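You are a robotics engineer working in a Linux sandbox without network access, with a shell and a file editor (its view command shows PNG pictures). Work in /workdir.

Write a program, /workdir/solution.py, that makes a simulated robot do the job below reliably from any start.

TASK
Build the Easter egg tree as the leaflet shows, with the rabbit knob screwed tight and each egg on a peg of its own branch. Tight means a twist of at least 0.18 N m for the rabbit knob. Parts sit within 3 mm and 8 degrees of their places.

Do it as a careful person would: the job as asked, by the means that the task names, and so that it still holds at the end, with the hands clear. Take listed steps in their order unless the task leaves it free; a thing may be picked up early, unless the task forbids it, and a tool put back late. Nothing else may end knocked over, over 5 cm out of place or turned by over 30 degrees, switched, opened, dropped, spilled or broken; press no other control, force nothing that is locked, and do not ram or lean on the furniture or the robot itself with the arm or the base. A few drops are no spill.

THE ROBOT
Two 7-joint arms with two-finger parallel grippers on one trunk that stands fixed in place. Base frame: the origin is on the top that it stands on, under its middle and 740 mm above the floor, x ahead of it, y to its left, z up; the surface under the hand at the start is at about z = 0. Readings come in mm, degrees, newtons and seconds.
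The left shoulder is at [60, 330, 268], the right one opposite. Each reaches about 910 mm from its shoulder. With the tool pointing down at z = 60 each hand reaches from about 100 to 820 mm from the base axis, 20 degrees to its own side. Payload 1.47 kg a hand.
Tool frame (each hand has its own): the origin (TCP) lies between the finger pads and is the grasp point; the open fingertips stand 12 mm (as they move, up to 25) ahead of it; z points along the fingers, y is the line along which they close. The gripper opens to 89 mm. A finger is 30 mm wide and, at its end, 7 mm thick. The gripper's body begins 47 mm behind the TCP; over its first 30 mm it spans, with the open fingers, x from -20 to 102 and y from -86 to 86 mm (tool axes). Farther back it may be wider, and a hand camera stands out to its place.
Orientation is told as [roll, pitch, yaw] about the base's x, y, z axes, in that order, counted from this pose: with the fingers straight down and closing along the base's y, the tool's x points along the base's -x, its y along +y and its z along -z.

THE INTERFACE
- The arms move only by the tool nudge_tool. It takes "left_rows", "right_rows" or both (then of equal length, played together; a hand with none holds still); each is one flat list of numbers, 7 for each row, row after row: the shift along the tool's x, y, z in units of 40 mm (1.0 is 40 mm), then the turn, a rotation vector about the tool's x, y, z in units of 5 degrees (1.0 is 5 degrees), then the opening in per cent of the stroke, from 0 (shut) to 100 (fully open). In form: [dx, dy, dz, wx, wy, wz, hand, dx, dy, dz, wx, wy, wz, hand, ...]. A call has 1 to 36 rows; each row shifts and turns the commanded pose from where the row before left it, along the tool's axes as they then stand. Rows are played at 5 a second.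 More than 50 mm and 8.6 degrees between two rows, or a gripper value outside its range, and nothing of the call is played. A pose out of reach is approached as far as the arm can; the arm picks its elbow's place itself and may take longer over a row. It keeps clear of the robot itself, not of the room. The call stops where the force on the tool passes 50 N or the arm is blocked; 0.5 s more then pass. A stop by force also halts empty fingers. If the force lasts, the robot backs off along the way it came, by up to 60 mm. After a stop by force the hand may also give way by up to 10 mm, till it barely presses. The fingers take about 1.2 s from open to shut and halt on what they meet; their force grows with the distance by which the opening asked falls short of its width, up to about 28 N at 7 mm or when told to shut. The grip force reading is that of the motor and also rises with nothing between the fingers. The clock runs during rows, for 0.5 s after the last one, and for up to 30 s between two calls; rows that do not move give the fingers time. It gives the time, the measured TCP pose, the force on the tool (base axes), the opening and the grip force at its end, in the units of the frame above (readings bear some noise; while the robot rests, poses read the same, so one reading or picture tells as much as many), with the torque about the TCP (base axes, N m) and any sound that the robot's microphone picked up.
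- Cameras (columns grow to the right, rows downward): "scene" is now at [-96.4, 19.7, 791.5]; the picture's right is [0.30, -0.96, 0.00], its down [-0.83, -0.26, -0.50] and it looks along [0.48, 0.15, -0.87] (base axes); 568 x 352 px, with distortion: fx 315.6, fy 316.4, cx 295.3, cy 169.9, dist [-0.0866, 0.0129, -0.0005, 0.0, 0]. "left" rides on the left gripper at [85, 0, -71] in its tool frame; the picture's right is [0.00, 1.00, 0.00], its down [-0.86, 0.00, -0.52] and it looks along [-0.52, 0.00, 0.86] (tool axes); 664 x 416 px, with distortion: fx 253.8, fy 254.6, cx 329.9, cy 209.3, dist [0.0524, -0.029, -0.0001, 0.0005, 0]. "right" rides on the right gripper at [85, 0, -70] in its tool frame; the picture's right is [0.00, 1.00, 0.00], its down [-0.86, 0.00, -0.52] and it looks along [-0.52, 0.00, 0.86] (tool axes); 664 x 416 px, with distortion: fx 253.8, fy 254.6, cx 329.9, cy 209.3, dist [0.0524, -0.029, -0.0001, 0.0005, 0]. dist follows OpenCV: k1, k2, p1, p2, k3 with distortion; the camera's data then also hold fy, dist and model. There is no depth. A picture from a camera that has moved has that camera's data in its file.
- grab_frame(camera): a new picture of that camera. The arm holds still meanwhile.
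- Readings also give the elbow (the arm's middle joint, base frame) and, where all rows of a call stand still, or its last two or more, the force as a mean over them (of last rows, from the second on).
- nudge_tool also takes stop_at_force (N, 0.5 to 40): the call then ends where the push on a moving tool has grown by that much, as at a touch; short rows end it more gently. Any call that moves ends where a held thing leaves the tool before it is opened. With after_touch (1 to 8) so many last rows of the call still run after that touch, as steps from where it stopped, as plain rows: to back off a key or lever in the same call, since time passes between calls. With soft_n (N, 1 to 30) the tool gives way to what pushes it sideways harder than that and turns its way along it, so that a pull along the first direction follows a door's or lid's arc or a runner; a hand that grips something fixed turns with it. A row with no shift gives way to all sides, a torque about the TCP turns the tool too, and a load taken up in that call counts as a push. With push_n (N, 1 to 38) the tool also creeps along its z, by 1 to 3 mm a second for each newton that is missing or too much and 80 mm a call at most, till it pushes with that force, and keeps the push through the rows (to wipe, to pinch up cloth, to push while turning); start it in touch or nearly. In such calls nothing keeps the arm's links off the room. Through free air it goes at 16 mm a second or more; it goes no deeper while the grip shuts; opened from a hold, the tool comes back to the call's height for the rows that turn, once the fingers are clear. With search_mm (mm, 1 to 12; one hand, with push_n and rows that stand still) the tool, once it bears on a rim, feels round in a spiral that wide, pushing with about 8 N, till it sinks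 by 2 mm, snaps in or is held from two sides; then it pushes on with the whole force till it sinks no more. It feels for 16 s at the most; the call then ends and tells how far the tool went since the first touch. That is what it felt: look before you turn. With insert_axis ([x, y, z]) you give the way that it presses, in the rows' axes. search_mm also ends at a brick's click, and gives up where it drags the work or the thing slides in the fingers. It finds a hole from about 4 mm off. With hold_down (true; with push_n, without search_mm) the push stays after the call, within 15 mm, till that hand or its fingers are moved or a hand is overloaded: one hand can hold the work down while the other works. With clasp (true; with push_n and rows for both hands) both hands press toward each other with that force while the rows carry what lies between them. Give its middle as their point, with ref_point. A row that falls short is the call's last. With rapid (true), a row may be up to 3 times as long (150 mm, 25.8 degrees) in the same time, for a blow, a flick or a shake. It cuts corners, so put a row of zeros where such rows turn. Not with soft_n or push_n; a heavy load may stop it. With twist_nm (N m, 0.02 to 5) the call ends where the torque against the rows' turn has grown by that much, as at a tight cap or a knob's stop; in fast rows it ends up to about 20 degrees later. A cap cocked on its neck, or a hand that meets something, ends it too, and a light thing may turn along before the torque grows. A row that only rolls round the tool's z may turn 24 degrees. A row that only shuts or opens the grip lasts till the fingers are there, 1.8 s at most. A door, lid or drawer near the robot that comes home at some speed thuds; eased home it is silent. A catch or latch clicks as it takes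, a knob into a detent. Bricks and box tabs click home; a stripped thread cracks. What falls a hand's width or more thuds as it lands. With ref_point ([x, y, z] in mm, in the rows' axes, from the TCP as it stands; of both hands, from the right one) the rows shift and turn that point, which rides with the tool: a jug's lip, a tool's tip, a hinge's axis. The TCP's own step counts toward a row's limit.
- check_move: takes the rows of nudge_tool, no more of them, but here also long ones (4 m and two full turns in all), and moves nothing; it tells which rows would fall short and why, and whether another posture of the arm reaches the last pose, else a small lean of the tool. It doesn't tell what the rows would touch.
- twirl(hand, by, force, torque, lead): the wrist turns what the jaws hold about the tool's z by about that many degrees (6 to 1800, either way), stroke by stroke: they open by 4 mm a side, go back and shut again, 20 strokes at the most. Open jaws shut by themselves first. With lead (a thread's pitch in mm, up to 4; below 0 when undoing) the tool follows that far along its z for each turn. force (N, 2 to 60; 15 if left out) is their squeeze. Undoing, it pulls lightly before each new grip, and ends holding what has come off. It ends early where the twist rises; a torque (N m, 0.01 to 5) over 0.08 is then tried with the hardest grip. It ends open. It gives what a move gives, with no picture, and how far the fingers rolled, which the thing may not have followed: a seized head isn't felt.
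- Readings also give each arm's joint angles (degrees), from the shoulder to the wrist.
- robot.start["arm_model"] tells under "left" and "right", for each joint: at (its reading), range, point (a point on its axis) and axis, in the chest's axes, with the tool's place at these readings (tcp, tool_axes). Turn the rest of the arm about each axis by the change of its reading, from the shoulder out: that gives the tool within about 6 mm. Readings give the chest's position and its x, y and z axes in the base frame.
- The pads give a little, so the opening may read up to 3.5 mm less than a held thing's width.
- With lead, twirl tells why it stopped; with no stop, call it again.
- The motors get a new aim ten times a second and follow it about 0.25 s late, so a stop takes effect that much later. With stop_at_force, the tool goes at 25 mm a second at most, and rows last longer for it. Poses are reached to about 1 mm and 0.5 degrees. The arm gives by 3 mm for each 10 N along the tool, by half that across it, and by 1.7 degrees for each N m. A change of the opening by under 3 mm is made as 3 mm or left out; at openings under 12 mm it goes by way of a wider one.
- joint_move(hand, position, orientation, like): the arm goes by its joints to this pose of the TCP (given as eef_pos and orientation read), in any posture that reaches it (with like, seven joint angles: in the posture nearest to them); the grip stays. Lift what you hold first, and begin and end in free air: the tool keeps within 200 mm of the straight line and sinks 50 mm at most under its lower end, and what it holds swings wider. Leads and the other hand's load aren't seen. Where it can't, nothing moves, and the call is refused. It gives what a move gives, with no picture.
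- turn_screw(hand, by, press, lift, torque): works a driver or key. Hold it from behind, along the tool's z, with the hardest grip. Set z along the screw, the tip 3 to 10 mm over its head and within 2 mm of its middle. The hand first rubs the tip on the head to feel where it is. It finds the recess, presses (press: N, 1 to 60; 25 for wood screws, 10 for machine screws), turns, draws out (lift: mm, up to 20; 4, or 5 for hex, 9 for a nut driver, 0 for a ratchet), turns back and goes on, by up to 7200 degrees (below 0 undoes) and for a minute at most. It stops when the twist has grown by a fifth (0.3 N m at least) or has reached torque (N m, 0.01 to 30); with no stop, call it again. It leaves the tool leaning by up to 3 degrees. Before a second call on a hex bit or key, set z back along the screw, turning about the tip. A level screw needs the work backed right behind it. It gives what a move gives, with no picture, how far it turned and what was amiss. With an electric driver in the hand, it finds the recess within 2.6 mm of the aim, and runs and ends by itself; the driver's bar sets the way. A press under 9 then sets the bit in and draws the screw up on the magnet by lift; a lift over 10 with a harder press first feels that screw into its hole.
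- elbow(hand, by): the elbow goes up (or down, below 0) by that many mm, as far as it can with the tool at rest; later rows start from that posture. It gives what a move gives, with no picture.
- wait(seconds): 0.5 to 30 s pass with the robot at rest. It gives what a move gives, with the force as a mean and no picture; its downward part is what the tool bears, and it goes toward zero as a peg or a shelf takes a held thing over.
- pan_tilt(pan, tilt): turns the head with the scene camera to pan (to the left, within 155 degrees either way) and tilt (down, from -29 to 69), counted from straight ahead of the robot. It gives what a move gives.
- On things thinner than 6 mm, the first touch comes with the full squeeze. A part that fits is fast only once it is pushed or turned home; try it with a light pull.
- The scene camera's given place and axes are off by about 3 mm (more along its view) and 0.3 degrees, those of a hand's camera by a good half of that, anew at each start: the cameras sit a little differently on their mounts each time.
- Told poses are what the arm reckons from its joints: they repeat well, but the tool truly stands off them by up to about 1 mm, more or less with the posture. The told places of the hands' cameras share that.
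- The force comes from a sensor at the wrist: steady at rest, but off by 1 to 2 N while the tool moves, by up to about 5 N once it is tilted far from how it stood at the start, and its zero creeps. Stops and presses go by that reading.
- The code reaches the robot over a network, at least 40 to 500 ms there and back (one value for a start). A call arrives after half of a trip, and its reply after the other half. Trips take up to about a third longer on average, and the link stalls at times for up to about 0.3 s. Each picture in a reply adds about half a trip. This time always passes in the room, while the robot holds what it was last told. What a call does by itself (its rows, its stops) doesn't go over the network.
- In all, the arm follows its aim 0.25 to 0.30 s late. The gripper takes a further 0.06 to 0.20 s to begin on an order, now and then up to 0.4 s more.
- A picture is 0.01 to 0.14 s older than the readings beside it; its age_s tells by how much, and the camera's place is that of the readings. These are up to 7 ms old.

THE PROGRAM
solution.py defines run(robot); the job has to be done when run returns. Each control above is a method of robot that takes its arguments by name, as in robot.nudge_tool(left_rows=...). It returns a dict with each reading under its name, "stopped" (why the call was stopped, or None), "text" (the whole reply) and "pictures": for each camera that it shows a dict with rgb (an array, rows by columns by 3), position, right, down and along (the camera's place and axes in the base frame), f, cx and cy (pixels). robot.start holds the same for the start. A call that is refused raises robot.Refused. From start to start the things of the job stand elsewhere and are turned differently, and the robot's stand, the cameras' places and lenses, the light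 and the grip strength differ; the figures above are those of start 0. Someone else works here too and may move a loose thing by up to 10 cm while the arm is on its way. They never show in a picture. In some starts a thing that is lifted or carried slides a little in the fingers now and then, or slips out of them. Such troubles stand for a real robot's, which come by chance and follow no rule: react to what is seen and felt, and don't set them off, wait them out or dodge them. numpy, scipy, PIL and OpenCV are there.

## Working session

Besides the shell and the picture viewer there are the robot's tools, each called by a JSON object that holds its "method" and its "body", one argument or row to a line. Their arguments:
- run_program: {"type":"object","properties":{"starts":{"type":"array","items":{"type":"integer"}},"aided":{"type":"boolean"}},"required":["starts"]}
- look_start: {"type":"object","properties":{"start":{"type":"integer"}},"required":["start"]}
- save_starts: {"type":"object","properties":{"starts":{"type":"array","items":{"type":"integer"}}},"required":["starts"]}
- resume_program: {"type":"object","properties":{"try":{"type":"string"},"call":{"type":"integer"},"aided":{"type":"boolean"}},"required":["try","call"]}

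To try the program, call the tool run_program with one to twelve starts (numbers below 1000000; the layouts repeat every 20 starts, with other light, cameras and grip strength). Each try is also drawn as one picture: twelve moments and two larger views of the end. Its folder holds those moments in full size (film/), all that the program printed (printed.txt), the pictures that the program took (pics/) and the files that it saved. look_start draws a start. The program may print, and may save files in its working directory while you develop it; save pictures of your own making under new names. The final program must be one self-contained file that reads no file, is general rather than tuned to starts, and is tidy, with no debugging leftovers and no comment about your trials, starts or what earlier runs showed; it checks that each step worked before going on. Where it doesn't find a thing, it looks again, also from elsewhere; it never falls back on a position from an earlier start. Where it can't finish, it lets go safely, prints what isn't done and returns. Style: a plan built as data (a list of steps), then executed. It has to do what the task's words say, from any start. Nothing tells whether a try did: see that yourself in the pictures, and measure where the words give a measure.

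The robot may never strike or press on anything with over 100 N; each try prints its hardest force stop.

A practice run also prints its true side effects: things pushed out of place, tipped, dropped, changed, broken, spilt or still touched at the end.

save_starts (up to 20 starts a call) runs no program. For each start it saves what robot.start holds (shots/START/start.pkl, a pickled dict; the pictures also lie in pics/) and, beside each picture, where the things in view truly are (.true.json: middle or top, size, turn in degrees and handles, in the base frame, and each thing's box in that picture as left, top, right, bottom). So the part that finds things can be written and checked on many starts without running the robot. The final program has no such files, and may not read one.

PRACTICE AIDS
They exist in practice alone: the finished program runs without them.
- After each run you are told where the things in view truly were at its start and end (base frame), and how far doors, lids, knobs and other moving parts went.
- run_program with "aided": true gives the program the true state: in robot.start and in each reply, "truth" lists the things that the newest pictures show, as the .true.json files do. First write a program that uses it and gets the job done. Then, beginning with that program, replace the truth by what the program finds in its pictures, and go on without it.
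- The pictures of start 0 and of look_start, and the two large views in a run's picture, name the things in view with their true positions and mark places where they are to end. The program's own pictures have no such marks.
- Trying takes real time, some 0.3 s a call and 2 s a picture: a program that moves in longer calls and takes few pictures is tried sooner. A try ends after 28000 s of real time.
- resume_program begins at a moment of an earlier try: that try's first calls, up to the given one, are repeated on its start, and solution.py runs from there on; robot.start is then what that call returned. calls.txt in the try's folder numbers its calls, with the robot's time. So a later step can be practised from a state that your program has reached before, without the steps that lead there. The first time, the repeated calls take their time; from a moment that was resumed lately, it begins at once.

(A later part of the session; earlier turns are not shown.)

```bash
cd /workdir/dev; cat p5_arm.py; cat p7_robot.py
```

```text
# ---------------------------------------------------------------- the arms' geometry

def tool_pose(position, facing, lean=0.0):
    """The tool with its camera toward the heading `facing`; a lean above 0 tips the hand toward the camera."""
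    return pose(position, turn((0, 0, facing)) @ turn((0, lean, 0)) * (1, -1, -1))


def facing_of(T):
    return heading(T[:3, 1]) + 90


def lean_of(T):
    return math.degrees(math.atan2(-T[2, 0], -T[2, 2]))


class Chain:
    """The joints of one arm. The methods take many postures at once, as rows of angles."""

    def __init__(self, model, chest):
        self.points = apply(chest, model["point"])
        self.axes = unit(np.array(model["axis"]) @ chest[:3, :3].T)
        self.rest = np.array(model["at"])
        self.rest_tool = chest @ pose(model["tcp"], nearest_rotation(model["tool_axes"]).T)
        self.low, self.high = np.array(model["range"]).T
        self.shoulder, self.sense = self.points[0], np.sign(self.axes[0, 2])
        self.twists = np.zeros((7, 4, 4))
        self.twists[:, :3, :3] = np.cross(np.eye(3), self.axes[:, None])
        self.twists[:, :3, 3] = np.cross(self.points, self.axes)

    def forward(self, joints):
        """The tool's pose, and a point on each joint's axis with its direction."""
        a = np.radians(joints - self.rest).T[..., None, None]
        twists = self.twists[:, None]
        steps = np.eye(4) + np.sin(a) * twists + (1 - np.cos(a)) * (twists @ twists)
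        links = np.stack(list(itertools.accumulate(steps, np.matmul)), 1)
        points = (links[..., :3, :3] @ self.points[..., None])[..., 0] + links[..., :3, 3]
        return links[:, -1] @ self.rest_tool, points, (links[..., :3, :3] @ self.axes[..., None])[..., 0]

    def toward(self, joints, targets, rounds):
        """The postures that reach the targets by the least turning of joints, and whether they do."""
        for _ in range(rounds):
            tool, points, axes = self.forward(joints)
            jacobian = np.concatenate([np.cross(axes, tool[:, None, :3, 3] - points) / 1000, axes], -1)
            swing = Rotation.from_matrix(targets[:, :3, :3] @ tool[:, :3, :3].swapaxes(1, 2)).as_rotvec()
            miss = np.c_[(targets[:, :3, 3] - tool[:, :3, 3]) / 1000, swing]
            pull = np.linalg.solve(jacobian.swapaxes(1, 2) @ jacobian + 1e-5 * np.eye(6), miss[..., None])
            step = np.degrees(jacobian @ pull)[..., 0]
            joints = joints + step * np.minimum(1, 25 / (np.abs(step).max(1, keepdims=True) + 1e-9))
        return joints, np.abs(step).max(1) < 1.5

    def plain(self, targets, swivel=0.0):
        """The postures at the targets with the elbow up, or swung aside by `swivel`."""
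        seeds = []
        for T in targets:
            azimuth = self.polar(shifted(T, -200 * T[:3, 2]))[1]
            roll = wrapped(facing_of(T) - azimuth)
            seeds.append([self.sense * azimuth - swivel, 0, swivel, 120, 0, 60, -self.sense * roll])
        return self.toward(np.array(seeds), np.array(targets), 14)

    def follow(self, joints, path):
        """The postures that the arm passes on a path, or None if it cannot keep to it."""
        postures = [np.asarray(joints, float)]
        for T in path:
            joints, reached = self.toward(postures[-1][None], T[None], 2)
            if not reached[0] or self.slack(joints)[0] < 0 or np.abs(joints[0] - postures[-1]).max() > 22:
                return None
            postures.append(joints[0])
        return np.array(postures)

    def slack(self, joints):
        """How many degrees are left before a joint comes near its stop or the arm near full stretch."""
        return np.minimum(np.minimum(joints - self.low, self.high - joints).min(-1) - 5, joints[..., 3] - 32)

    def polar(self, T):
        """A tool pose as distance and azimuth from the shoulder, height, facing from that azimuth, and lean."""
        offset = T[:2, 3] - self.shoulder[:2]
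        return np.array([np.linalg.norm(offset), heading(offset), T[2, 3], wrapped(facing_of(T) - heading(offset)),
                         lean_of(T)])

    def from_polar(self, distance, azimuth, height, roll, lean):
        position = apply(spun(azimuth, (*self.shoulder[:2], 0)), (distance, 0, height))
        return tool_pose(position, azimuth + roll, lean)

    def path(self, waypoints, stride=36.0):
        """Poses through the waypoints, a stride apart at most, that swing round the shoulder."""
        poses = []
        for a, b in itertools.pairwise(waypoints):
            start, end = self.polar(a), self.polar(b)
            change = end - start
            if abs(change[3]) > 330:
                change[3] = wrapped(change[3])
            length = math.hypot(change[0], change[2], math.radians(change[1]) * max(start[0], end[0]))
            count = math.ceil(max(length, 4.6 * math.hypot(change[1] + change[3], change[4])) / stride)
            poses += [self.from_polar(*(start + change * k / count)) for k in range(1, count)] + [b]
        return poses

    def balls(self, joints):
        """Balls that cover the links from the upper arm to the wrist."""
        _, points, _ = self.forward(joints)
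        spans = [(0, 2, 0.5, 72), (0, 2, 0.8, 72), (2, 3, 0.5, 92), (3, 4, 0.25, 72), (3, 4, 0.5, 64), (3, 4, 0.75, 60),
                 (4, 5, 0, 62)]
        balls = [np.c_[points[:, a] + share * (points[:, b] - points[:, a]), np.full(len(points), radius)]
                 for a, b, share, radius in spans]
        tool = self.forward(joints)[0]
        balls += [np.c_[tool[:, :3, 3] - back * tool[:, :3, 2], np.full(len(points), 46)] for back in (190, 245)]
        return np.stack(balls, 1)

    def column_balls(self):
        """Balls that cover the arm's foot and column, with the room that the robot keeps round them."""
        return np.array([(*self.shoulder[:2], z, 67) for z in np.linspace(10, self.shoulder[2], 9)])

    def resting_balls(self, joints):
        """Balls that cover the shoulder's housing and the links, with the room that the robot keeps round them."""
        axis = self.forward(joints[None])[2][0, 1] * self.sense
        housing = [(*(self.shoulder + out * axis + up * Z), radius)
                   for out, up, radius in ((35, 0, 68), (70, 0, 72), (60, 60, 80), (25, 90, 76))]
        return np.r_[housing, self.balls(joints[None])[0] + (0, 0, 0, 20)]


def hand_boxes(opening):
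    return [*finger_boxes(opening), *BODY_BOXES, *CAMERA_BOXES]


class Obstacles:
    """What a hand has to keep clear of: balls, large boxes and the table."""

    def __init__(self, balls, boxes):
        self.balls, self.boxes = np.concatenate([np.zeros((0, 4)), *balls]), boxes

    def gaps(self, tools, boxes):
        """For each box riding on the tool, its least distance from anything over these poses."""
        tools, points = np.array(tools), corners(boxes)
        local = (self.balls[:, :3] - tools[:, None, :3, 3]) @ tools[:, :3, :3]
        radii = np.broadcast_to(self.balls[:, 3], local.shape[:2])
        outside = np.maximum(points.min((0, 1)) - local, local - points.max((0, 1))).max(-1)
        near = outside - radii < 30
        gaps = (box_gaps(local[near], boxes) - radii[near]).min(1, initial=30)
        points = points[:, None] @ tools[:, :3, :3].swapaxes(1, 2) + tools[:, None, :3, 3]
        return np.minimum(gaps, np.minimum(box_gaps(points, self.boxes).min(0), points[..., 2] + 1).min((1, 2)))

    def arm_gap(self, chain, postures):
        """For each posture, the least distance of the arm's links from anything but its own base."""
        links = chain.balls(postures)
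        others = self.balls[np.linalg.norm(self.balls[:, :2] - chain.shoulder[:2], axis=1) > 60]
        apart = cdist(links[..., :3].reshape(-1, 3), others[:, :3]) - others[:, 3]
        gaps = np.minimum(apart.min(1).reshape(links.shape[:2]), box_gaps(links[..., :3], self.boxes).min(0))
        return (np.minimum(gaps, links[..., 2]) - links[..., 3]).min(1)


# ---------------------------------------------------------------- driving an arm

FINGER_ROOM = 15.0
EMPTY_GRIP = 18.0
# The flange of an arm and the plugs behind it, counted from the table under the shoulder.
BASE_BOXES = [box((-72, -72, 0), (72, 72, 25)), box((-120, -35, 0), (0, 35, 75))]


class Trouble(Exception):
    """Something went wrong that calls for a new look and another attempt."""


def nearest_on(path, T):
    """The pose on a path that lies nearest to T."""
    poses = [pose(a[:3, 3] + share * (b[:3, 3] - a[:3, 3]), turn(share * turn_between(a, b)) @ a[:3, :3])
             for a, b in itertools.pairwise(path) for share in np.linspace(0, 1, 9)]
    return min(poses, key=lambda P: separation(P, T))


class Hand:
    """One arm with its gripper and camera.

    `tool` is the measured pose and `aim` the commanded one; `load` is the held part, posed in the tool's frame.
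    """

    def __init__(self, robot, side):
        start = robot.start
        self.robot, self.side = robot, side
        self.chain = Chain(start["arm_model"][side], pose(start["chest position"], np.array(start["chest axes"]).T))
        self.read(start)
        self.aim, self.grip, self.load = self.tool, FULL_OPENING, None
        self.mount = calibrate(View(start["pictures"][side]), self.tool, self.opening)

    def read(self, reply):
        value = {name: reply[f"{self.side}_{name}"]
                 for name in ("eef_pos", "orientation", "joint angles", "gripper_width", "force")}
        axes = Rotation.from_euler("xyz", value["orientation"], degrees=True).as_matrix() @ DOWN
        self.tool = pose(value["eef_pos"], axes)
        self.joints, self.opening = np.array(value["joint angles"]), value["gripper_width"]
        self.force = np.array(value["force"])

    def call(self, name, **arguments):
        try:
            reply = getattr(self.robot, name)(**arguments)
        except self.robot.Refused as refusal:
            raise Trouble(f"{name} was refused: {refusal}") from None
        self.read(reply)
        return reply

    def rows(self, path):
        rows = []
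        for a, b in itertools.pairwise([self.aim, *path]):
            step = inverse(a) @ b
            rows.append([*step[:3, 3] / 40, *turn_between(np.eye(4), step) / 5, 100 * self.grip / FULL_OPENING])
        return np.array(rows)

    def play(self, path, **options):
        """Plays a path as far as the arm can keep to it; gives the reason if it was stopped."""
        for k in range(0, len(path), 36):
            part = path[k:k + 36]
            reply = self.call("nudge_tool", **{self.side + "_rows": self.rows(part).ravel().tolist()}, **options)
            if reply["stopped"]:
                self.aim = nearest_on([self.aim, *part], self.tool)
                return reply["stopped"]
            if "out of reach" in reply["text"]:
                self.aim = self.tool
                break
            self.aim = part[-1]
        return None

    def travel(self, path):
        """Plays a path through free air and comes to rest at its end."""
        stopped = self.play([*path, path[-1]])
        self.check_load()
        if stopped or separation(self.tool, path[-1]) > 6:
            self.aim = self.tool
            raise Trouble(f"the {self.side} hand did not arrive: {stopped or 'out of reach'}")

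    def retrace(self, path):
        """Goes back to the start of a path that the hand has stopped on."""
        reached = min(range(len(path)), key=lambda k: separation(path[k], self.tool))
        self.travel(path[max(reached - 1, 0)::-1])

    def go(self, *waypoints, stride=36.0):
        self.travel(self.chain.path([self.aim, *waypoints], stride))

    def shift(self, by):
        self.go(shifted(self.aim, by), stride=20)

    def feel(self, legs, force):
        """Moves gently along (pose, stride) legs, making up for the arm's lag; tells whether it touched something."""
        path = [self.aim]
        for goal, stride in legs:
            trimmed = pose(goal[:3, 3] + (self.aim[:3, 3] - self.tool[:3, 3]) * (1, 1, 0),
                           turn(turn_between(self.tool, self.aim)) @ goal[:3, :3])
            path += self.chain.path([path[-1], trimmed], stride)
        stopped = self.play(path[1:], stop_at_force=force)
        self.check_load()
        return stopped is not None

    def swing(self, goal, posture):
        """Takes the empty hand by its joints to a pose high above everything."""
        orientation = Rotation.from_matrix(goal[:3, :3] @ DOWN).as_euler("xyz", degrees=True)
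        for _ in range(3):
            with contextlib.suppress(Trouble):
                self.call("joint_move", hand=self.side, position=goal[:3, 3].tolist(), orientation=orientation.tolist(),
                          like=posture.tolist())
                self.aim = self.tool
                break
        if separation(self.tool, goal) > 10:
            raise Trouble(f"the {self.side} arm did not swing round")

        self.grip = opening
        self.play([self.aim, self.aim])

    def twirl(self, degrees, torque):
        """One stroke of the wrist on a screw with a pitch of 1 mm; tells whether the twist rose to the torque."""
        reply = self.call("twirl", hand=self.side, by=degrees, force=20, torque=torque, lead=1.0)
        self.aim = self.tool
        return "rose to the torque" in reply["text"]

    def twist(self, degrees, torque, push):
        """Slowly turns what lies between the fingers, pressing it down; tells whether the twist rose to the torque."""
        opening = self.grip
        self.set_grip(0)
        stopped = self.play([self.aim @ spun(max(turned, 0)) for turned in range(-4, degrees, 4)],
                            push_n=push, twist_nm=torque)
        self.aim = self.tool
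        self.set_grip(opening)
        return "torque" in (stopped or "")

    def check_load(self):
        if self.load and self.opening < EMPTY_GRIP:
            part = self.let_go()
            raise Trouble(f"the {part.kind} slipped out of the {self.side} hand")

    def let_go(self):
        """Opens the fingers a little, and gives the part where it was held."""
        held, self.load = self.load, None
        part = Thing(held.kind, self.tool @ held.pose, 300)
        self.set_grip(span(held.shape, inverse(held.pose)) + FINGER_ROOM)
        return part

    def holding_at(self, target):
        """The nearest tool pose that puts the load at the target."""
        part = self.tool @ self.load.pose
        axis = np.cross(part[:3, 2], target[:3, 2])
        axes = turn(unit(axis) * angle(part[:3, 2], target[:3, 2])) @ part[:3, :3]
        if self.load.shape.spins is not ALL_ROUND:
            axes = min((target[:3, :3], (target @ spun(180))[:3, :3]), key=lambda R: angle(R[:, 0], part[:3, 0]))
        return pose(target[:3, 3], axes) @ inverse(self.load.pose)

    def boxes(self):
        return [*hand_boxes(self.opening), *self.load.boxes] if self.load else hand_boxes(self.grip)

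    def screens(self, own_camera):
        """Boxes round the arm, where they may hide things from a camera."""
        links = np.r_[self.chain.column_balls()[1::2], self.chain.resting_balls(self.joints)[:-2]] - (0, 0, 0, 17)
        hand = [*finger_boxes(self.opening, 1.0), *BODY_BOXES, *([] if own_camera else CAMERA_BOXES)]
        base = moved_boxes(pose(self.chain.shoulder * (1, 1, 0)), BASE_BOXES)
        return [*base, *(box(b[:3] - 0.8 * b[3], b[:3] + 0.8 * b[3]) for b in links), *moved_boxes(self.tool, hand)]
```

```bash
cd /workdir/dev; cat p8_plan.py
```

```text
# ---------------------------------------------------------------- choosing grasps and ways

# A hand comes straight down to a grasp, or `slanting` along its fingers. It waits at the shift `lift` from its pick,
# and at the height `rise` above its place.
Grasp = namedtuple("Grasp", "pose cost slanting", defaults=(False,))
Approach = namedtuple("Approach", "cost tool roll lift")
Move = namedtuple("Move", "cost hand thing grasp pick lift place rise aside gate posture", defaults=(None, None))

SAFE_HEIGHT = 360.0
SET_DOWN_RISE, HOVER = 60.0, 22.0
ROOMY, CRAMPED = 24.0, 7.0
HANDY = (290.0, 540.0)
SWIVELS = (0, 40, -40)
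PARKINGS = (60, 135, 100)
SIDE_STEPS = [np.zeros(3),
              *(apply(spun(direction), (far, 0, far / 3)) for far in (30, 80) for direction in range(0, 360, 45))]
TREE_ROOM, SITE_ROOM = 200.0, 80.0
# Where the hand is while it sets an egg on one of the outermost pegs, in the foot's frame.
OVER_PEGS = np.array([(115, 0, 136), (-115, 0, 136), (0, 94, 184), (0, -94, 184)])


def grasp(shape, height, bite, lean=0.0, offset=0.0, cost=0.0):
    """A grasp in the part's frame, with the fingertips `bite` past a point at that height and offset."""
    return Grasp(tool_pose((offset, 0, height), 0, lean) @ pose((0, 0, bite - fingertip(shape.width))), cost)


def fitting_grasps(kind):
    """The grasps by which a part can be put on the tree, the best first."""
    shape = SHAPES[kind]
    if shape.family == "branch":
        offsets = [x for x in (0, 20, 42, 58, 76, 88) if x < BRANCH_LENGTHS[kind] / 2 - 18]
        return [grasp(shape, 7, 4.5, offset=x, cost=x / 30) for x in offsets]
    if shape.family == "bead":
        return [grasp(shape, 18, 9), grasp(shape, 21, 8, 41, cost=2)]
    if shape.family == "egg":
        return [grasp(shape, 20, 8, lean, cost=abs(lean) / 8) for lean in (0, 10, -12, 20, -25, 30, 38, -38)]
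    return [grasp(shape, 13, 8)]


def handling_grasps(thing, stand_up):
    """The grasps by which a part can be moved on the table, or stood up if it lies on its side."""
    shape = thing.shape
    if shape.family == "branch":
        offsets = [x for x in (0, 25, -25, 50, -50, 80, -80) if abs(x) < BRANCH_LENGTHS[thing.kind] / 2 - 18]
        return [grasp(shape, 7 + abs(lean) / 6, 4.5 - abs(lean) / 15, lean, x, abs(x) / 30 + abs(lean) / 8)
                for x in offsets for lean in (0, -25, 25, -40, 40)]
    if thing.upright:
        return [grasp(shape, max(shape.middle, 17), 6, lean, cost=abs(lean) / 10)
                for lean in (0, -15, 15, -30, 30, 42, -45, -58)]
    if stand_up:
        return [grasp(shape, max(shape.middle, 18), 3, lean, cost=cost)
                for lean, cost in ((-55, 0), (-60, 0.5), (35, 1), (-65, 1.5), (30, 2))]
    offsets = (0,) if shape.family == "egg" else (0, 12, -9)
    by_sides = [grasp(shape, shape.middle + along, 6, lean, cost=abs(abs(lean) - 90) / 10 + abs(along) / 4)
                for lean in (90, -90, 80, -80, 100, -100, 70, -70, 110, -110, 45, -135) for along in offsets]
    from_above = [grasp(shape, shape.height / 2, shape.width / 2 - clear, lying_tilt(shape), cost=clear / 2)
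                  for clear in (8, 12) if shape.family != "knob"]
    by_ends = [hold._replace(pose=hold.pose @ spun(spin)) for hold in from_above for spin in (90, -90)]
    return by_sides + by_ends


def straddles(branch):
    """The grasps that put the open fingers to both sides of a toppled branch."""
    direction, tips = heading(branch.pose[:3, 0]), pose((0, 0, 1 - fingertip(branch.shape.width + FINGER_ROOM)))
    return [Grasp(inverse(branch.pose) @ tool_pose(apply(branch.pose, (x, 0, 7)), direction + spin, lean) @ tips,
                  abs(x) / 30 + abs(lean) / 8)
            for x in (0, 25, -25, 50, -50, 70, -70) if abs(x) < peg_reach(branch.kind) - 22
            for spin in (0, 180) for lean in (0, 30, -30)]


def sweep(T):
    """The shifts by which straddling fingers tip a branch back from a toppled pose; they rise, lest it slide."""
    forward = -unit(T[:3, 2] * (1, 1, 0))
    return [far * forward + up * Z for far, up in ((8, 0), (30, 12), (44, 12))]


def crowding(gaps):
    """The cost of the gaps between the hand's boxes and other things."""
    return np.inf if gaps.min() < 2 else float((np.maximum(14 - gaps, 0) ** 2).sum() / 60)


def straight(T, shift, stride=14):
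    return [shifted(T, share * shift) for share in np.linspace(0, 1, 2 + int(np.linalg.norm(shift) / stride))]


def column(T, step):
    """Poses that lead a step aside from T, and then straight up above everything."""
    return [shifted(T, step / 2), *straight(shifted(T, step), max(SAFE_HEIGHT - 30 - T[2, 3], 0) * Z, 22)]


def lift_off(thing, tool, slanting):
    """The shift from a grasp to where the hand waits, with the fingertips well over the part."""
    top = (thing.balls[:, 2] + thing.balls[:, 3]).max()
    height = max(top, 36) + 36 - apply(tool, (0, 0, fingertip(thing.shape.width)))[2]
    return height * (tool[:3, 2] / tool[2, 2] if slanting else Z)


def varied(moves):
    """The moves in their order, leaving out those whose pick or place has come up twice already."""
    uses = Counter()
    for move in moves:
        ends = [id(move.pick), id(move.place)]
        if max(uses[end] for end in ends) < 2:
            uses.update(ends)
            yield move


def blind_spots(tool, middle, lift, boxes):
    """How many of two spots are hidden from a waiting hand's camera: one at a part's place, one between the fingers."""
    eye = apply(tool, CAMERA_PLACE) + lift
    toward = unit((eye - middle) * (1, 1, 0))
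    return crosses(middle - 6 * Z + np.array([12 * toward, 20 * toward + lift]), eye, boxes).sum()


@functools.cache
def parking(chain, aside):
    """The pose and the posture in which an arm waits, turned outward by that angle."""
    park = chain.from_polar(430, aside * np.sign(chain.shoulder[1]), SAFE_HEIGHT + 30, 0, 0)
    return park, chain.plain([park])[0][0]


class Planner:
    """Finds out which hand can take a part where, and by which way.

    The idle arm waits turned `aside`; `failed` moves count against their like.
    """

    def __init__(self, table, hands):
        self.table, self.hands = table, hands
        self.aside, self.failed = PARKINGS[0], []

    def obstacles(self, hand=None, but=None):
        """All that is in the way of a hand; with no hand given, only what stands still."""
        balls = [thing.balls for thing in self.table.things(but)] + [h.chain.column_balls() for h in self.hands]
        if hand:
            other = next(h for h in self.hands if h is not hand)
            park, posture = parking(other.chain, self.aside)
            balls += [other.chain.resting_balls(posture), moved_balls(park, HAND_BALLS)]
        return Obstacles(balls, [*self.table.fixtures, *MAST_BOXES, box((-200, -45, 390), (-10, 45, 850))])

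    def parts(self):
        """The obstacles that the robot does not keep clear of by itself."""
        return Obstacles([thing.balls for thing in self.table.things()], self.table.fixtures)

    def doubt(self, hand, tool):
        return sum(3 for move in self.failed for T in (move.pick, move.place) if move.hand is hand
                   and np.linalg.norm(T[:3, 3] - tool[:3, 3]) < 15 and np.linalg.norm(turn_between(T, tool)) < 25)

    def approaches(self, thing, poses, hold, rise=None):
        """For each hand, the ways in which it can come down to a grasp of a part at one of these poses."""
        shape, still, screens = thing.shape, self.obstacles(but=thing), self.table.boxes(but=thing)
        boxes, clear = hand_boxes(span(shape, hold.pose) + FINGER_ROOM), []
        for T, spin in itertools.product(poses, shape.spins):
            tool, middle = T @ spun(spin) @ hold.pose, apply(T, (0, 0, shape.middle))
            if abs(tool[2, 1]) < 0.1 and tool[2, 2] < -0.35 and (tool[2, 2] > -0.93 or not hold.slanting):
                lift = rise * Z if rise else lift_off(thing, tool, hold.slanting)
                cost = crowding(still.gaps(straight(tool, lift), boxes))
                if cost < np.inf:
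                    cost += 3 * blind_spots(tool, middle, lift, screens) + np.linalg.norm(middle - thing.middle) / 400
                    clear.append((cost, tool, lift))
        result = {hand: [] for hand in self.hands}
        for hand in self.hands if clear else ():
            ends = [end for _, tool, lift in clear for end in (tool, shifted(tool, lift))]
            strains = self.strain(hand, ends, self.obstacles(hand, thing)).reshape(-1, 2).max(1)
            ways = (Approach(cost + strain + self.doubt(hand, tool), tool, hand.chain.polar(tool)[3], lift)
                    for (cost, tool, lift), strain in zip(clear, strains) if strain < np.inf)
            result[hand] = sorted(ways, key=lambda a: a.cost)
        return result

    @staticmethod
    def strain(hand, tools, obstacles):
        """For each tool pose, the cost of the arm's coming near its stops or near other things."""
        least = np.full(len(tools), np.inf)
        for swivel in SWIVELS:
            todo = np.flatnonzero(least > 3)
            if todo.size:
                postures, reached = hand.chain.plain(np.array(tools)[todo], swivel)
                slack, gap = hand.chain.slack(postures), obstacles.arm_gap(hand.chain, postures)
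                cost = (np.maximum(25 - slack, 0) + np.maximum(25 - gap, 0)) / 8 + np.abs(postures[:, 6]) / 400
                cost[~reached | (slack < 0) | (gap < 0)] = np.inf
                least[todo] = np.minimum(least[todo], cost + abs(swivel) / 30)
        return least

    @staticmethod
    def way_out(T, boxes, obstacles):
        """The pose beside T from which the hand has the most room to go straight up, that room, and if it will do."""
        enough = min(ROOMY, obstacles.gaps([T], boxes).min())
        best, most = T, -np.inf
        for step in SIDE_STEPS:
            room = min(enough, obstacles.gaps(column(T, step), boxes).min())
            if room > most + 2:
                best, most = shifted(T, step), room
                if most > enough - 2:
                    break
        return best, most, most > np.clip(enough - 2, 1, CRAMPED)

    def paths(self, hand, start, goal, boxes, obstacles, choosy=False):
        """Clear paths between two poses: the lowest, the lowest at a handy distance from the shoulder, a high one."""
        chain = hand.chain
        ends, rooms, will_do = zip(*(self.way_out(T, boxes, obstacles) for T in (start, goal)))
        if choosy and not all(will_do):
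            return
        levels = range(int(min(start[2, 3], goal[2, 3])), 420, 45)
        for span, heights in (((0, 1000), levels), (HANDY, levels), (HANDY, [SAFE_HEIGHT])):
            for level in heights:
                over = [chain.from_polar(np.clip(distance, *span), azimuth, max(height, level), roll, lean)
                        for distance, azimuth, height, roll, lean in map(chain.polar, ends)]
                waypoints = [start, ends[0], *over, ends[1], goal]
                if obstacles.gaps(chain.path(waypoints, 18), boxes).min() >= min(rooms) - 4:
                    yield chain.path(waypoints, 36 if min(rooms) > 15 else 24)
                    break

    @staticmethod
    def route(hand, joints, paths, obstacles):
        """The first of the paths that the arm can follow with its links clear, and its last posture; or None."""
        for path in paths:
            postures = hand.chain.follow(joints, path)
            if postures is not None and obstacles.arm_gap(hand.chain, postures).min() > 0:
                return path, postures[-1]
        return None

    def way(self, hand, goal):
        """A path on which a hand can take its load from where it is to a pose, or None."""
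        around, boxes, direct = self.obstacles(hand), hand.boxes(), hand.chain.path([hand.aim, goal], 18)
        short_cuts = [direct] if len(direct) < 4 and self.parts().gaps(direct, boxes).min() > 2 else []
        paths = itertools.chain(self.paths(hand, hand.aim, goal, boxes, around), short_cuts)
        found = self.route(hand, hand.joints, paths, around)
        return found and found[0]

    def gate(self, hand, T):
        """A roomy pose high over T, or more toward the front, from which the hand comes down to it."""
        distance, azimuth, _, roll, _ = hand.chain.polar(T)
        around, boxes = self.obstacles(hand), hand_boxes(FULL_OPENING)
        for share in (1, 0.9, 0.8, 0.7, 0.6):
            gate = hand.chain.from_polar(np.clip(distance, *HANDY), share * azimuth, SAFE_HEIGHT, roll, 0)
            if around.gaps([gate], boxes).min() > 25:
                break
        return gate

    def ways_up(self, hand):
        """Paths that take a hand up, each from where it then is: the planned way, else a step aside and straight up."""
        if path := self.way(hand, self.gate(hand, hand.tool)):
            yield path
        around, boxes = self.obstacles(hand), hand.boxes()
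        for step in sorted(SIDE_STEPS, key=lambda s: -around.gaps(column(hand.aim, s), boxes).min() // 5):
            if not step.any() or self.parts().gaps(column(hand.aim, step), boxes).min() > 2:
                yield hand.chain.path([hand.aim, *column(hand.aim, step)], 22)

    def rehearse(self, move):
        """Goes through a whole move in thought; gives it with the posture to begin in, or None."""
        hand, chain, shape = move.hand, move.hand.chain, move.thing.shape
        around, width = self.obstacles(hand, move.thing), span(shape, move.grasp)
        over_pick, over_place = shifted(move.pick, move.lift), shifted(move.place, move.rise * Z)
        loaded = [*hand_boxes(width), *moved_boxes(inverse(move.grasp), shape.boxes)]
        gate = self.gate(hand, over_pick)
        legs = [self.paths(hand, gate, over_pick, hand_boxes(width + FINGER_ROOM), self.obstacles(hand), True),
                [chain.path([over_pick, move.pick, over_pick])],
                self.paths(hand, over_pick, over_place, loaded, around, True),
                [chain.path([over_place, move.place, over_place])]]
        for swivel, *attempt in zip(SWIVELS, *(itertools.tee(leg, len(SWIVELS)) for leg in legs)):
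            (posture,), (reached,) = chain.plain([gate], swivel)
            way = reached and (None, posture)
            for paths in attempt:
                way = way and self.route(hand, way[1], paths, around)
            if way:
                return move._replace(gate=gate, posture=posture)
        return None

    def best_move(self, thing, grasps, targets, rise):
        """The easiest move that takes a part to one of the target poses, coming down on it from `rise` above."""
        best, before = None, self.aside
        spots = np.array([T[:2, 3] for T in (thing.pose, *targets[:1])])
        by_a_shoulder = cdist(spots, [hand.chain.shoulder[:2] for hand in self.hands]).min() < 270
        for self.aside in PARKINGS if by_a_shoulder else PARKINGS[:1]:
            best = self.better_move(best, thing, grasps, targets, rise)
        self.aside = before
        return best

    def better_move(self, best, thing, grasps, targets, rise):
        """A move that is easier than the best so far, or else that one."""
        for hold in sorted(grasps, key=lambda g: g.cost):
            if best and best.cost < hold.cost + np.linalg.norm(best.place[:3, 3] - thing.middle) / 400 + 1.5:
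                break
            picks = self.approaches(thing, [thing.pose], hold)
            places = self.approaches(thing, targets if any(picks.values()) else [], hold, rise)
            for hand in sorted(self.hands, key=lambda h: sum(a.cost for a in picks[h][:1] + places[h][:1])):
                moves = [Move(hold.cost + a.cost + b.cost + abs(a.roll - b.roll) / 200, hand, thing, hold.pose,
                              a.tool, a.lift, b.tool, rise, self.aside) for a in picks[hand] for b in places[hand]]
                moves = sorted((m for m in moves if not best or m.cost < best.cost - 0.3), key=lambda m: m.cost)
                best = next(filter(None, map(self.rehearse, itertools.islice(varied(moves), 8))), best)
        return best

    def free_spots(self, thing):
        """Roomy places on the table, the handiest first."""
        grid = np.array([(x, y, 0.0) for x in range(130, 520, 25) for y in range(-560, 561, 25)])
        around = self.obstacles(but=thing)
        room = np.minimum((cdist(grid[:, :2], around.balls[:, :2]) - around.balls[:, 3]).min(1),
                          np.minimum(box_gaps(grid + 20 * Z, around.boxes).min(0), self.table.inset(grid) - 40))
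        room[np.linalg.norm(grid - self.table.foot.pose[:3, 3], axis=1) < TREE_ROOM] = 0
        reach = np.array([np.linalg.norm(grid[:, :2] - hand.chain.shoulder[:2], axis=1) for hand in self.hands])
        merit = (np.minimum(room, 110) - np.maximum(np.abs(reach - 420) - 150, 0).sum(0) / 5
                 - np.linalg.norm(grid - thing.middle, axis=1) / 25)
        spots = []
        for k in np.argsort(-merit):
            if room[k] > 35 and all(np.linalg.norm(grid[k] - spot) > 70 for spot in spots):
                spots.append(grid[k])
        return spots[:8]

    def resting_poses(self, thing, upright):
        """Poses in which a part could be set down on the table."""
        shape, around = thing.shape, self.obstacles(but=thing)
        if upright:
            turns = range(0, 180, 20) if shape.family == "branch" else (0,)
            poses = [spun(degrees, spot) for spot in self.free_spots(thing) for degrees in turns]
        else:
            poses = [lying(shape, spot, degrees) for spot in self.free_spots(thing) for degrees in range(0, 360, 30)]
        return [T for T in poses if around.gaps([shifted(T, 12 * Z)], shape.boxes).min() > 12]

    def way_down(self, hand):
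        """A tool pose, with a clear way to it, in which the hand's load rests on the table; or None.

        If the load has slid, the fingertips may have to meet the table a little before it does.
        """
        part, roll = Thing(hand.load.kind, hand.tool @ hand.load.pose), hand.chain.polar(hand.tool)[3]
        for spare, upright in itertools.product((0, 12), (True, False) if part.shape.spins is ALL_ROUND else (True,)):
            poses = [shifted(T, spare * Z) for T in self.resting_poses(part, upright)]
            places = self.approaches(part, poses, Grasp(inverse(hand.load.pose), 0), SET_DOWN_RISE)[hand]
            for place in sorted(places, key=lambda a: a.cost + abs(a.roll - roll) / 100)[:10]:
                if self.way(hand, shifted(place.tool, (SET_DOWN_RISE - spare) * Z)):
                    return shifted(place.tool, -spare * Z)
        return None

    def shift_move(self, thing, target=None, rise=None, depth=2):
        """A move on the table that stands a part up if it can; with a target, one after which it can get there."""
        if thing.toppled:
            return self.best_move(thing, straddles(thing), [shifted(thing.pose, sweep(thing.pose)[-1])], SET_DOWN_RISE)
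        for stand_up in (True,) if thing.upright else (True, False)[:depth]:
            poses = [T for T in self.resting_poses(thing, stand_up)
                     if stand_up != thing.upright or flat_distance(T, thing.pose) > 60]
            grasps = [g._replace(cost=g.cost + 4 * slanting, slanting=slanting)
                      for g in handling_grasps(thing, stand_up) for slanting in (False, True)]
            for _ in range(4):
                move = self.best_move(thing, grasps, poses, SET_DOWN_RISE)
                if move is None:
                    break
                if target is None or self.leads_on(move, target, rise):
                    return move
                poses = [T for T in poses if flat_distance(T, move.place @ inverse(move.grasp)) > 5]
        return None

    def leads_on(self, move, target, rise):
        thing, before = move.thing, move.thing.pose
        thing.pose = move.place @ inverse(move.grasp)
        onward = (self.best_move(thing, fitting_grasps(thing.kind), [target], rise) if thing.upright
                  else self.shift_move(thing, target, rise, 1))
        thing.pose = before
        return onward is not None

    def hemmed_in(self, thing, place):
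        """Whether a part lies so near the tree that it cannot be taken from there to its place with ease."""
        if np.linalg.norm((thing.middle - self.table.foot.middle)[:2]) > TREE_ROOM - 20:
            return False
        move = thing.upright and self.best_move(thing, fitting_grasps(thing.kind), [self.table.target(place)],
                                                tip_height(place) + HOVER)
        return not move or move.cost > 9

    def in_the_way(self, places):
        """The loose parts that will be hemmed in by the tree when their turn comes."""
        later = copy.copy(self.table)
        later.built = dict(later.built)
        for k, place in enumerate(places):
            later.loose = [thing for thing in later.loose if any(thing.kind == p.kind for p in places[k:])]
            yield from (thing for thing in later.loose
                        if thing.kind == place.kind and Planner(later, self.hands).hemmed_in(thing, place))
            later.add(place)

    def site_room(self, T):
        """The room for the hand over the outermost pegs, were the foot at this pose."""
        spots, columns = apply(T, OVER_PEGS), np.concatenate([hand.chain.column_balls() for hand in self.hands])
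        return min((cdist(spots, columns[:, :3]) - columns[:, 3]).min(),
                   box_gaps(spots, [*self.table.fixtures, *MAST_BOXES]).min())

    def foot_move(self):
        """A short move that takes the foot away from a cramped site; None if there is no need or no way."""
        foot = self.table.foot
        if self.site_room(foot.pose) > SITE_ROOM:
            return None
        around = self.obstacles(but=foot)
        steps = itertools.product((0, 12, -12, 24, -24), (20, 42), range(0, 360, 30))
        ways = ([shifted(foot.pose @ spun(share * degrees), apply(spun(direction), (share * far, 0, 12)))
                 for share in (0.5, 1)] for degrees, far, direction in steps)
        sites = [shifted(way[-1], -12 * Z) for way in ways if around.gaps(way, foot.shape.boxes).min() > 8]
        site = max([foot.pose, *sites], key=self.site_room)
        return self.best_move(foot, [grasp(foot.shape, POST_TOP - 16, 10)], [site], HOVER)
```

```bash
cd /workdir/dev; cat p90_cell.py
```

```text
# ---------------------------------------------------------------- looking at parts and carrying them

# Where the hands' cameras look from, as (distance, azimuth, roll) about the shoulder, outward counted positive.
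VIEWPOINTS = ((330, 0, 0), (330, -45, 0), (330, 40, 0), (280, -70, 60), (500, 0, 150), (540, -25, 0), (480, 35, 90),
              (560, -40, -70))
AFAR = 700.0


def slides(load):
    """Poses to which a held part may have slid between the fingers, the nearest first."""
    steps = itertools.product((0, 3.5, -3.5, 7, -7, 11, -11), (0, 4, -4, 8, 12), (0, 3, -3, 7, -7, 12, -12))
    for x, z, tilt in sorted(steps, key=np.linalg.norm):
        yield pose((x, 0, z), turn((0, tilt, 0))) @ load.pose


def grasp_like(move, T):
    """The tool pose that grasps the part of a move at pose T, turned most nearly as in the move."""
    return min((T @ spun(spin) @ move.grasp for spin in move.thing.shape.spins),
               key=lambda tool: np.linalg.norm(turn_between(tool, move.pick)))


class Workplace:
    """The two hands, what they know of the table, and the handling of single parts."""

    def __init__(self, robot):
        self.robot = robot
        self.hands = [Hand(robot, side) for side in ("left", "right")]
        self.tones = {}
        self.table = self.planner = self.move = None

    def view(self, picture, hand=None):
        view = View(picture)
        if hand:
            view.camera = hand.tool @ hand.mount
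        view.screens = [*MAST_BOXES, *(b for h in self.hands for b in h.screens(own_camera=h is hand))]
        if hand not in self.tones:
            self.tones[hand] = table_tone(view)
        view.table_tone = self.tones[hand]
        return view

    def look(self, hand=None):
        """A new view from a hand's camera, or from the head's."""
        camera = hand.side if hand else "scene"
        return self.view(self.robot.grab_frame(camera=camera)["pictures"][camera], hand)

    def find_table(self):
        """Finds the leaflet, which tells where the table is, and the parts that show without moving an arm."""
        pictures = self.robot.start["pictures"]
        views = [self.view(pictures["scene"]), *(self.view(pictures[hand.side], hand) for hand in self.hands)]
        for pan in (0, 25, -25, 0):
            leaflet = find_leaflet(views)
            if leaflet is not None:
                self.table = Table(leaflet)
                self.planner = Planner(self.table, self.hands)
                for view in views:
                    self.table.observe(view)
                return
            self.robot.pan_tilt(pan=pan, tilt=45)
            views.append(self.look())
        raise Trouble("the leaflet is not in sight")

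    def overview(self):
        """The head's view with both arms out of the way."""
        self.park_both()
        self.robot.pan_tilt(pan=0, tilt=62)
        return self.look()

    def viewpoints(self, variation):
        """The views of the hands' cameras from one place after another."""
        for (distance, azimuth, roll), hand in itertools.product(VIEWPOINTS, self.hands):
            outward = np.sign(hand.chain.shoulder[1])
            spot = hand.chain.from_polar(distance, outward * (azimuth + variation), SAFE_HEIGHT, outward * roll, 0)
            self.swing_to(hand, spot, hand.chain.plain([spot])[0][0])
            yield self.look(hand)

    def look_closer(self, thing):
        """Looks at a part from above, with the hand that gets there the more easily."""
        hand = min(self.hands, key=lambda h: abs(h.chain.polar(thing.pose)[0] - np.mean(HANDY)))
        gate = self.planner.gate(hand, hand.chain.from_polar(*hand.chain.polar(thing.pose)[:3], 0, 0))
        self.swing_to(hand, gate, hand.chain.plain([gate])[0][0])
        self.table.observe(self.look(hand))

    def refined(self, thing, view, point, sigma, spins, reaches):
        """The pose of a level part of the tree, measured most exactly at one point of it; None if it is not there."""
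        loads = [b for hand in self.hands if hand.load for b in moved_boxes(hand.tool, hand.load.boxes)]
        boxes = [*self.table.boxes(but=thing), *loads]
        found = best_fit(fit(view, thing.pose @ spun(spin), thing.shape, sigma, boxes, reach)
                         for spin in spins for reach in reaches)
        if found is None:
            return None
        level = spun(heading(found.pose[:3, 0]), thing.pose[:3, 3])
        return shifted(level, (apply(found.pose, point) - apply(level, point)) * (1, 1, 0))

    def measure_tree(self, view):
        """Measures the foot, by its colour first, since the plate's upper and lower edge look alike."""
        for _ in range(3):
            found = self.refined(self.table.foot, view, (0, 0, POST_TOP), (5, 5, 0.7, 0.2, 0.2, 4),
                                 (0, 8, -8, 16, -16), (20, 2.5))
            if found is None:
                raise Trouble("the foot is not where it was seen")
            settled = flat_distance(found, self.table.foot.pose) < 3
            self.table.move_tree(Thing("foot", found))
            if settled:
                return

    def measure_place(self, place, view):
        """Measures the tree, and the branch that a place is on, which has some play on the post."""
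        self.measure_tree(view)
        if place.on:
            branch, peg = self.table.carrier(place), (place.end * peg_reach(place.on), 0, PEG_TOP)
            found = self.refined(branch, view, peg, (1.5, 1.5, 0.7, 0.5, 0.5, 2), (0, 2, -2, 4, -4), (2.5, 10, 20))
            if found is not None:
                branch.pose = found

    def measure_load(self, hand, view):
        """Finds out how the part sits between the fingers; tells whether it could."""
        own, boxes = view.seen_from(hand.tool), moved_boxes(inverse(hand.tool), self.table.boxes())
        fits = (fit(own, T, hand.load.shape, (3, 0.5, 1.5, 0.5, 1.5, 0.5), boxes) for T in slides(hand.load))
        weighed = (f._replace(support=f.support - 0.012 * separation(f.pose, hand.load.pose)) for f in fits)
        found = best_fit(weighed, 0.42)
        if found:
            hand.load.pose = found.pose
        return found is not None

    def drive(self, hand, goal):
        """Takes a hand and its load to a pose by a clear way; a load that does not get through is taken back."""
        start, path = hand.aim, self.planner.way(hand, goal)
        if path is None:
            raise Trouble(f"there is no clear way for the {hand.side} hand")
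        try:
            hand.travel(path)
        except Trouble:
            if hand.load:
                hand.retrace([start, *path])
            raise

    def withdraw(self, hand):
        """Draws a hand back from a pick, or straight up, till it is clear of the parts or as far as it gets."""
        with contextlib.suppress(Trouble):
            for _ in range(8):
                if self.planner.parts().gaps(straight(hand.tool, 30 * Z), hand.boxes()).min() > 15:
                    return
                at_pick = self.move and separation(hand.tool, self.move.pick) < np.linalg.norm(self.move.lift)
                hand.shift(30 * (unit(self.move.lift) if at_pick else Z))

    def rise(self, hand):
        """Takes a hand up to where it can swing round freely, by the first way that it can keep to."""
        ways = self.planner.ways_up(hand)
        while hand.tool[2, 3] < SAFE_HEIGHT - 55:
            path = next(ways, None)
            if path is None:
                raise Trouble(f"the {hand.side} hand cannot get up")
            with contextlib.suppress(Trouble):
                hand.travel(path)

    def park(self, hand, aside=PARKINGS[0]):
        park, posture = parking(hand.chain, aside)
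        if np.abs(hand.joints - posture).max() > 5:
            self.rise(hand)
            hand.swing(park, posture)

    def by_height(self):
        """The hands, the lower first: it may be in the way of the other arm."""
        return sorted(self.hands, key=lambda hand: hand.tool[2, 3])

    def park_both(self):
        for hand in self.by_height():
            self.park(hand)
        self.planner.aside = PARKINGS[0]

    def swing_to(self, hand, gate, posture, aside=PARKINGS[0]):
        """Swings a hand to a pose high over the table, with the other arm turned aside by that angle."""
        if {aside, self.planner.aside} != {PARKINGS[0]}:
            self.park_both()
        self.park(next(other for other in self.hands if other is not hand), aside)
        self.planner.aside = aside
        self.rise(hand)
        hand.swing(gate, posture)

    def approach(self, move):
        """Brings the hand over the part of a move, wide open if there is room."""
        hand, self.move = move.hand, move
        self.swing_to(hand, move.gate, move.posture, move.aside)
        hand.grip = span(move.thing.shape, move.grasp) + FINGER_ROOM
        self.drive(hand, shifted(move.pick, move.lift))
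        first_stretch = straight(hand.aim, -20 * unit(move.lift))
        if self.planner.obstacles(hand).gaps(first_stretch, finger_boxes(FULL_OPENING)).min() > 12:
            hand.set_grip(FULL_OPENING)

    def close_in(self, move, part, tool):
        """Lowers the fingers to both sides of a part."""
        hand, waiting = move.hand, shifted(tool, move.lift)
        hand.grip = span(part.shape, move.grasp) + FINGER_ROOM
        if self.planner.obstacles(but=part).gaps(straight(tool, move.lift), hand_boxes(hand.grip)).min() < 1:
            raise Trouble(f"there is no room to take the {part.kind}")
        hand.go(waiting, shifted(waiting, -20 * unit(move.lift)), stride=12)
        if hand.feel([(tool, 5), (tool, 5)], 5):
            raise Trouble(f"the hand touched something beside the {part.kind}")

    def reach(self, move):
        """Goes to the part, looks at it closely and lowers the fingers round it; gives it and the tool's pose."""
        thing = move.thing
        self.approach(move)
        shown = self.table.observe(self.look(move.hand), thing.middle, 220)
        part = next((t for t in shown if t.kind == thing.kind and np.linalg.norm(t.middle - thing.middle) < 18), None)
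        if part is None:
            self.table.forget(thing)
            raise Trouble(f"the {thing.kind} is not where it was seen")
        tool = grasp_like(move, part.pose)
        if np.linalg.norm(turn_between(tool, move.pick)) > 20:
            raise Trouble(f"the {thing.kind} lies otherwise than it seemed")
        self.close_in(move, part, tool)
        return part, tool

    def pick(self, move):
        hand, (part, tool) = move.hand, self.reach(move)
        self.move, width = move._replace(pick=tool), span(part.shape, move.grasp)
        hand.set_grip(0)
        if abs(hand.opening - width + 1.5) > 4.5:
            hand.set_grip(width + FINGER_ROOM)
            raise Trouble(f"the fingers did not close on the {part.kind}")
        self.table.loose.remove(part)
        hand.load = Thing(part.kind, inverse(hand.tool) @ tool @ inverse(move.grasp))
        hand.load.pose[1, 3] -= apply(hand.load.pose, part.shape.height / 2 * Z)[1]
        hand.shift(move.lift)

    def set_down(self, hand, place):
        """Sets the load down on the table, with the tool near a pose; a branch that stands on its pegs is tipped."""
        target = place @ hand.load.pose
        self.drive(hand, shifted(place, SET_DOWN_RISE * Z))
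        known = self.measure_load(hand, self.look(hand))
        seat = hand.holding_at(target)
        legs = [(45, 5), (5, 4 if known else 2), (-2, 1.2)]
        hand.feel([(shifted(seat, height * Z), stride) for height, stride in legs], 2.5)
        part = hand.let_go()
        part.pose = target
        self.table.loose.append(part)
        if part.shape.family == "branch" and hand.tool[2, 3] > seat[2, 3] + 4:
            hand.feel([(shifted(hand.aim, by), 3) for by in sweep(rolled(target, 125))], 4)
        hand.shift((SET_DOWN_RISE + 15) * Z)

    def roll_back(self, move):
        """Tips a toppled branch toward its underside, and looks how it has come to lie."""
        hand, (part, tool) = move.hand, self.reach(move)
        hand.feel([(shifted(tool, by), 3) for by in sweep(part.pose)], 4)
        self.table.loose.remove(part)
        hand.shift(move.lift)
        self.table.observe(self.overview())

    def shift(self, move):
        if move.thing.toppled:
            self.roll_back(move)
        else:
            self.pick(move)
            self.set_down(move.hand, move.place)

    def shift_foot(self, move):
        """Takes the foot by its post and sets it down a little way off."""
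        hand, foot = move.hand, move.thing
        self.approach(move)
        self.measure_tree(self.look(hand))
        tool, place = (grasp_like(move, T) for T in (foot.pose, move.place @ inverse(move.grasp)))
        self.close_in(move, foot, tool)
        hand.set_grip(0)
        try:
            hand.go(shifted(tool, 8 * Z), shifted(place, 8 * Z), stride=4)
            hand.feel([(shifted(place, -2 * Z), 1.2)], 5)
        finally:
            self.table.move_tree(Thing("foot", spun(heading(hand.tool[:3, 1]) - 90, hand.tool[:3, 3] * (1, 1, 0))))
            hand.set_grip(foot.shape.width + FINGER_ROOM)
        hand.shift(move.lift)
        self.measure_tree(self.look(hand))

    def set_aside(self, hand):
        """Sets the load down on a free spot, or else back where it came from."""
        place = self.planner.way_down(hand)
        if place is not None:
            with contextlib.suppress(Trouble):
                self.set_down(hand, place)
        if hand.load:
            self.set_down(hand, self.move.pick)

    def lower(self, hand):
        """Takes the load straight down till it touches something, and lets go."""
        hand.feel([(shifted(hand.aim, -hand.aim[2, 3] * Z), 2.5)], 3)
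        self.table.loose.append(hand.let_go())

    def fetch(self, kind, target, rise):
        """Gets a part into a hand and `rise` above a target pose, first moving it on the table if need be."""
        for _ in range(5):
            parts = [thing for thing in self.table.loose if thing.kind == kind]
            if not parts:
                raise Trouble(f"no {kind} is in sight")
            moves = [self.planner.best_move(t, fitting_grasps(kind), [target], rise) for t in parts if t.upright]
            move = min(filter(None, moves), key=lambda m: m.cost, default=None)
            if move:
                self.pick(move)
                self.drive(move.hand, shifted(move.place, rise * Z))
                return move.hand
            shifts = itertools.chain((self.planner.shift_move(t, target, rise) for t in parts),
                                     map(self.planner.shift_move, [*self.table.neighbours(parts), *parts]))
            move = next(filter(None, shifts), None)
            vaguest = max(parts, key=lambda t: t.distance)
            if move:
                self.shift(move)
            elif vaguest.distance > AFAR:
                self.look_closer(vaguest)
            else:
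                break
        raise Trouble(f"no hand can take the {kind} to its place")
```

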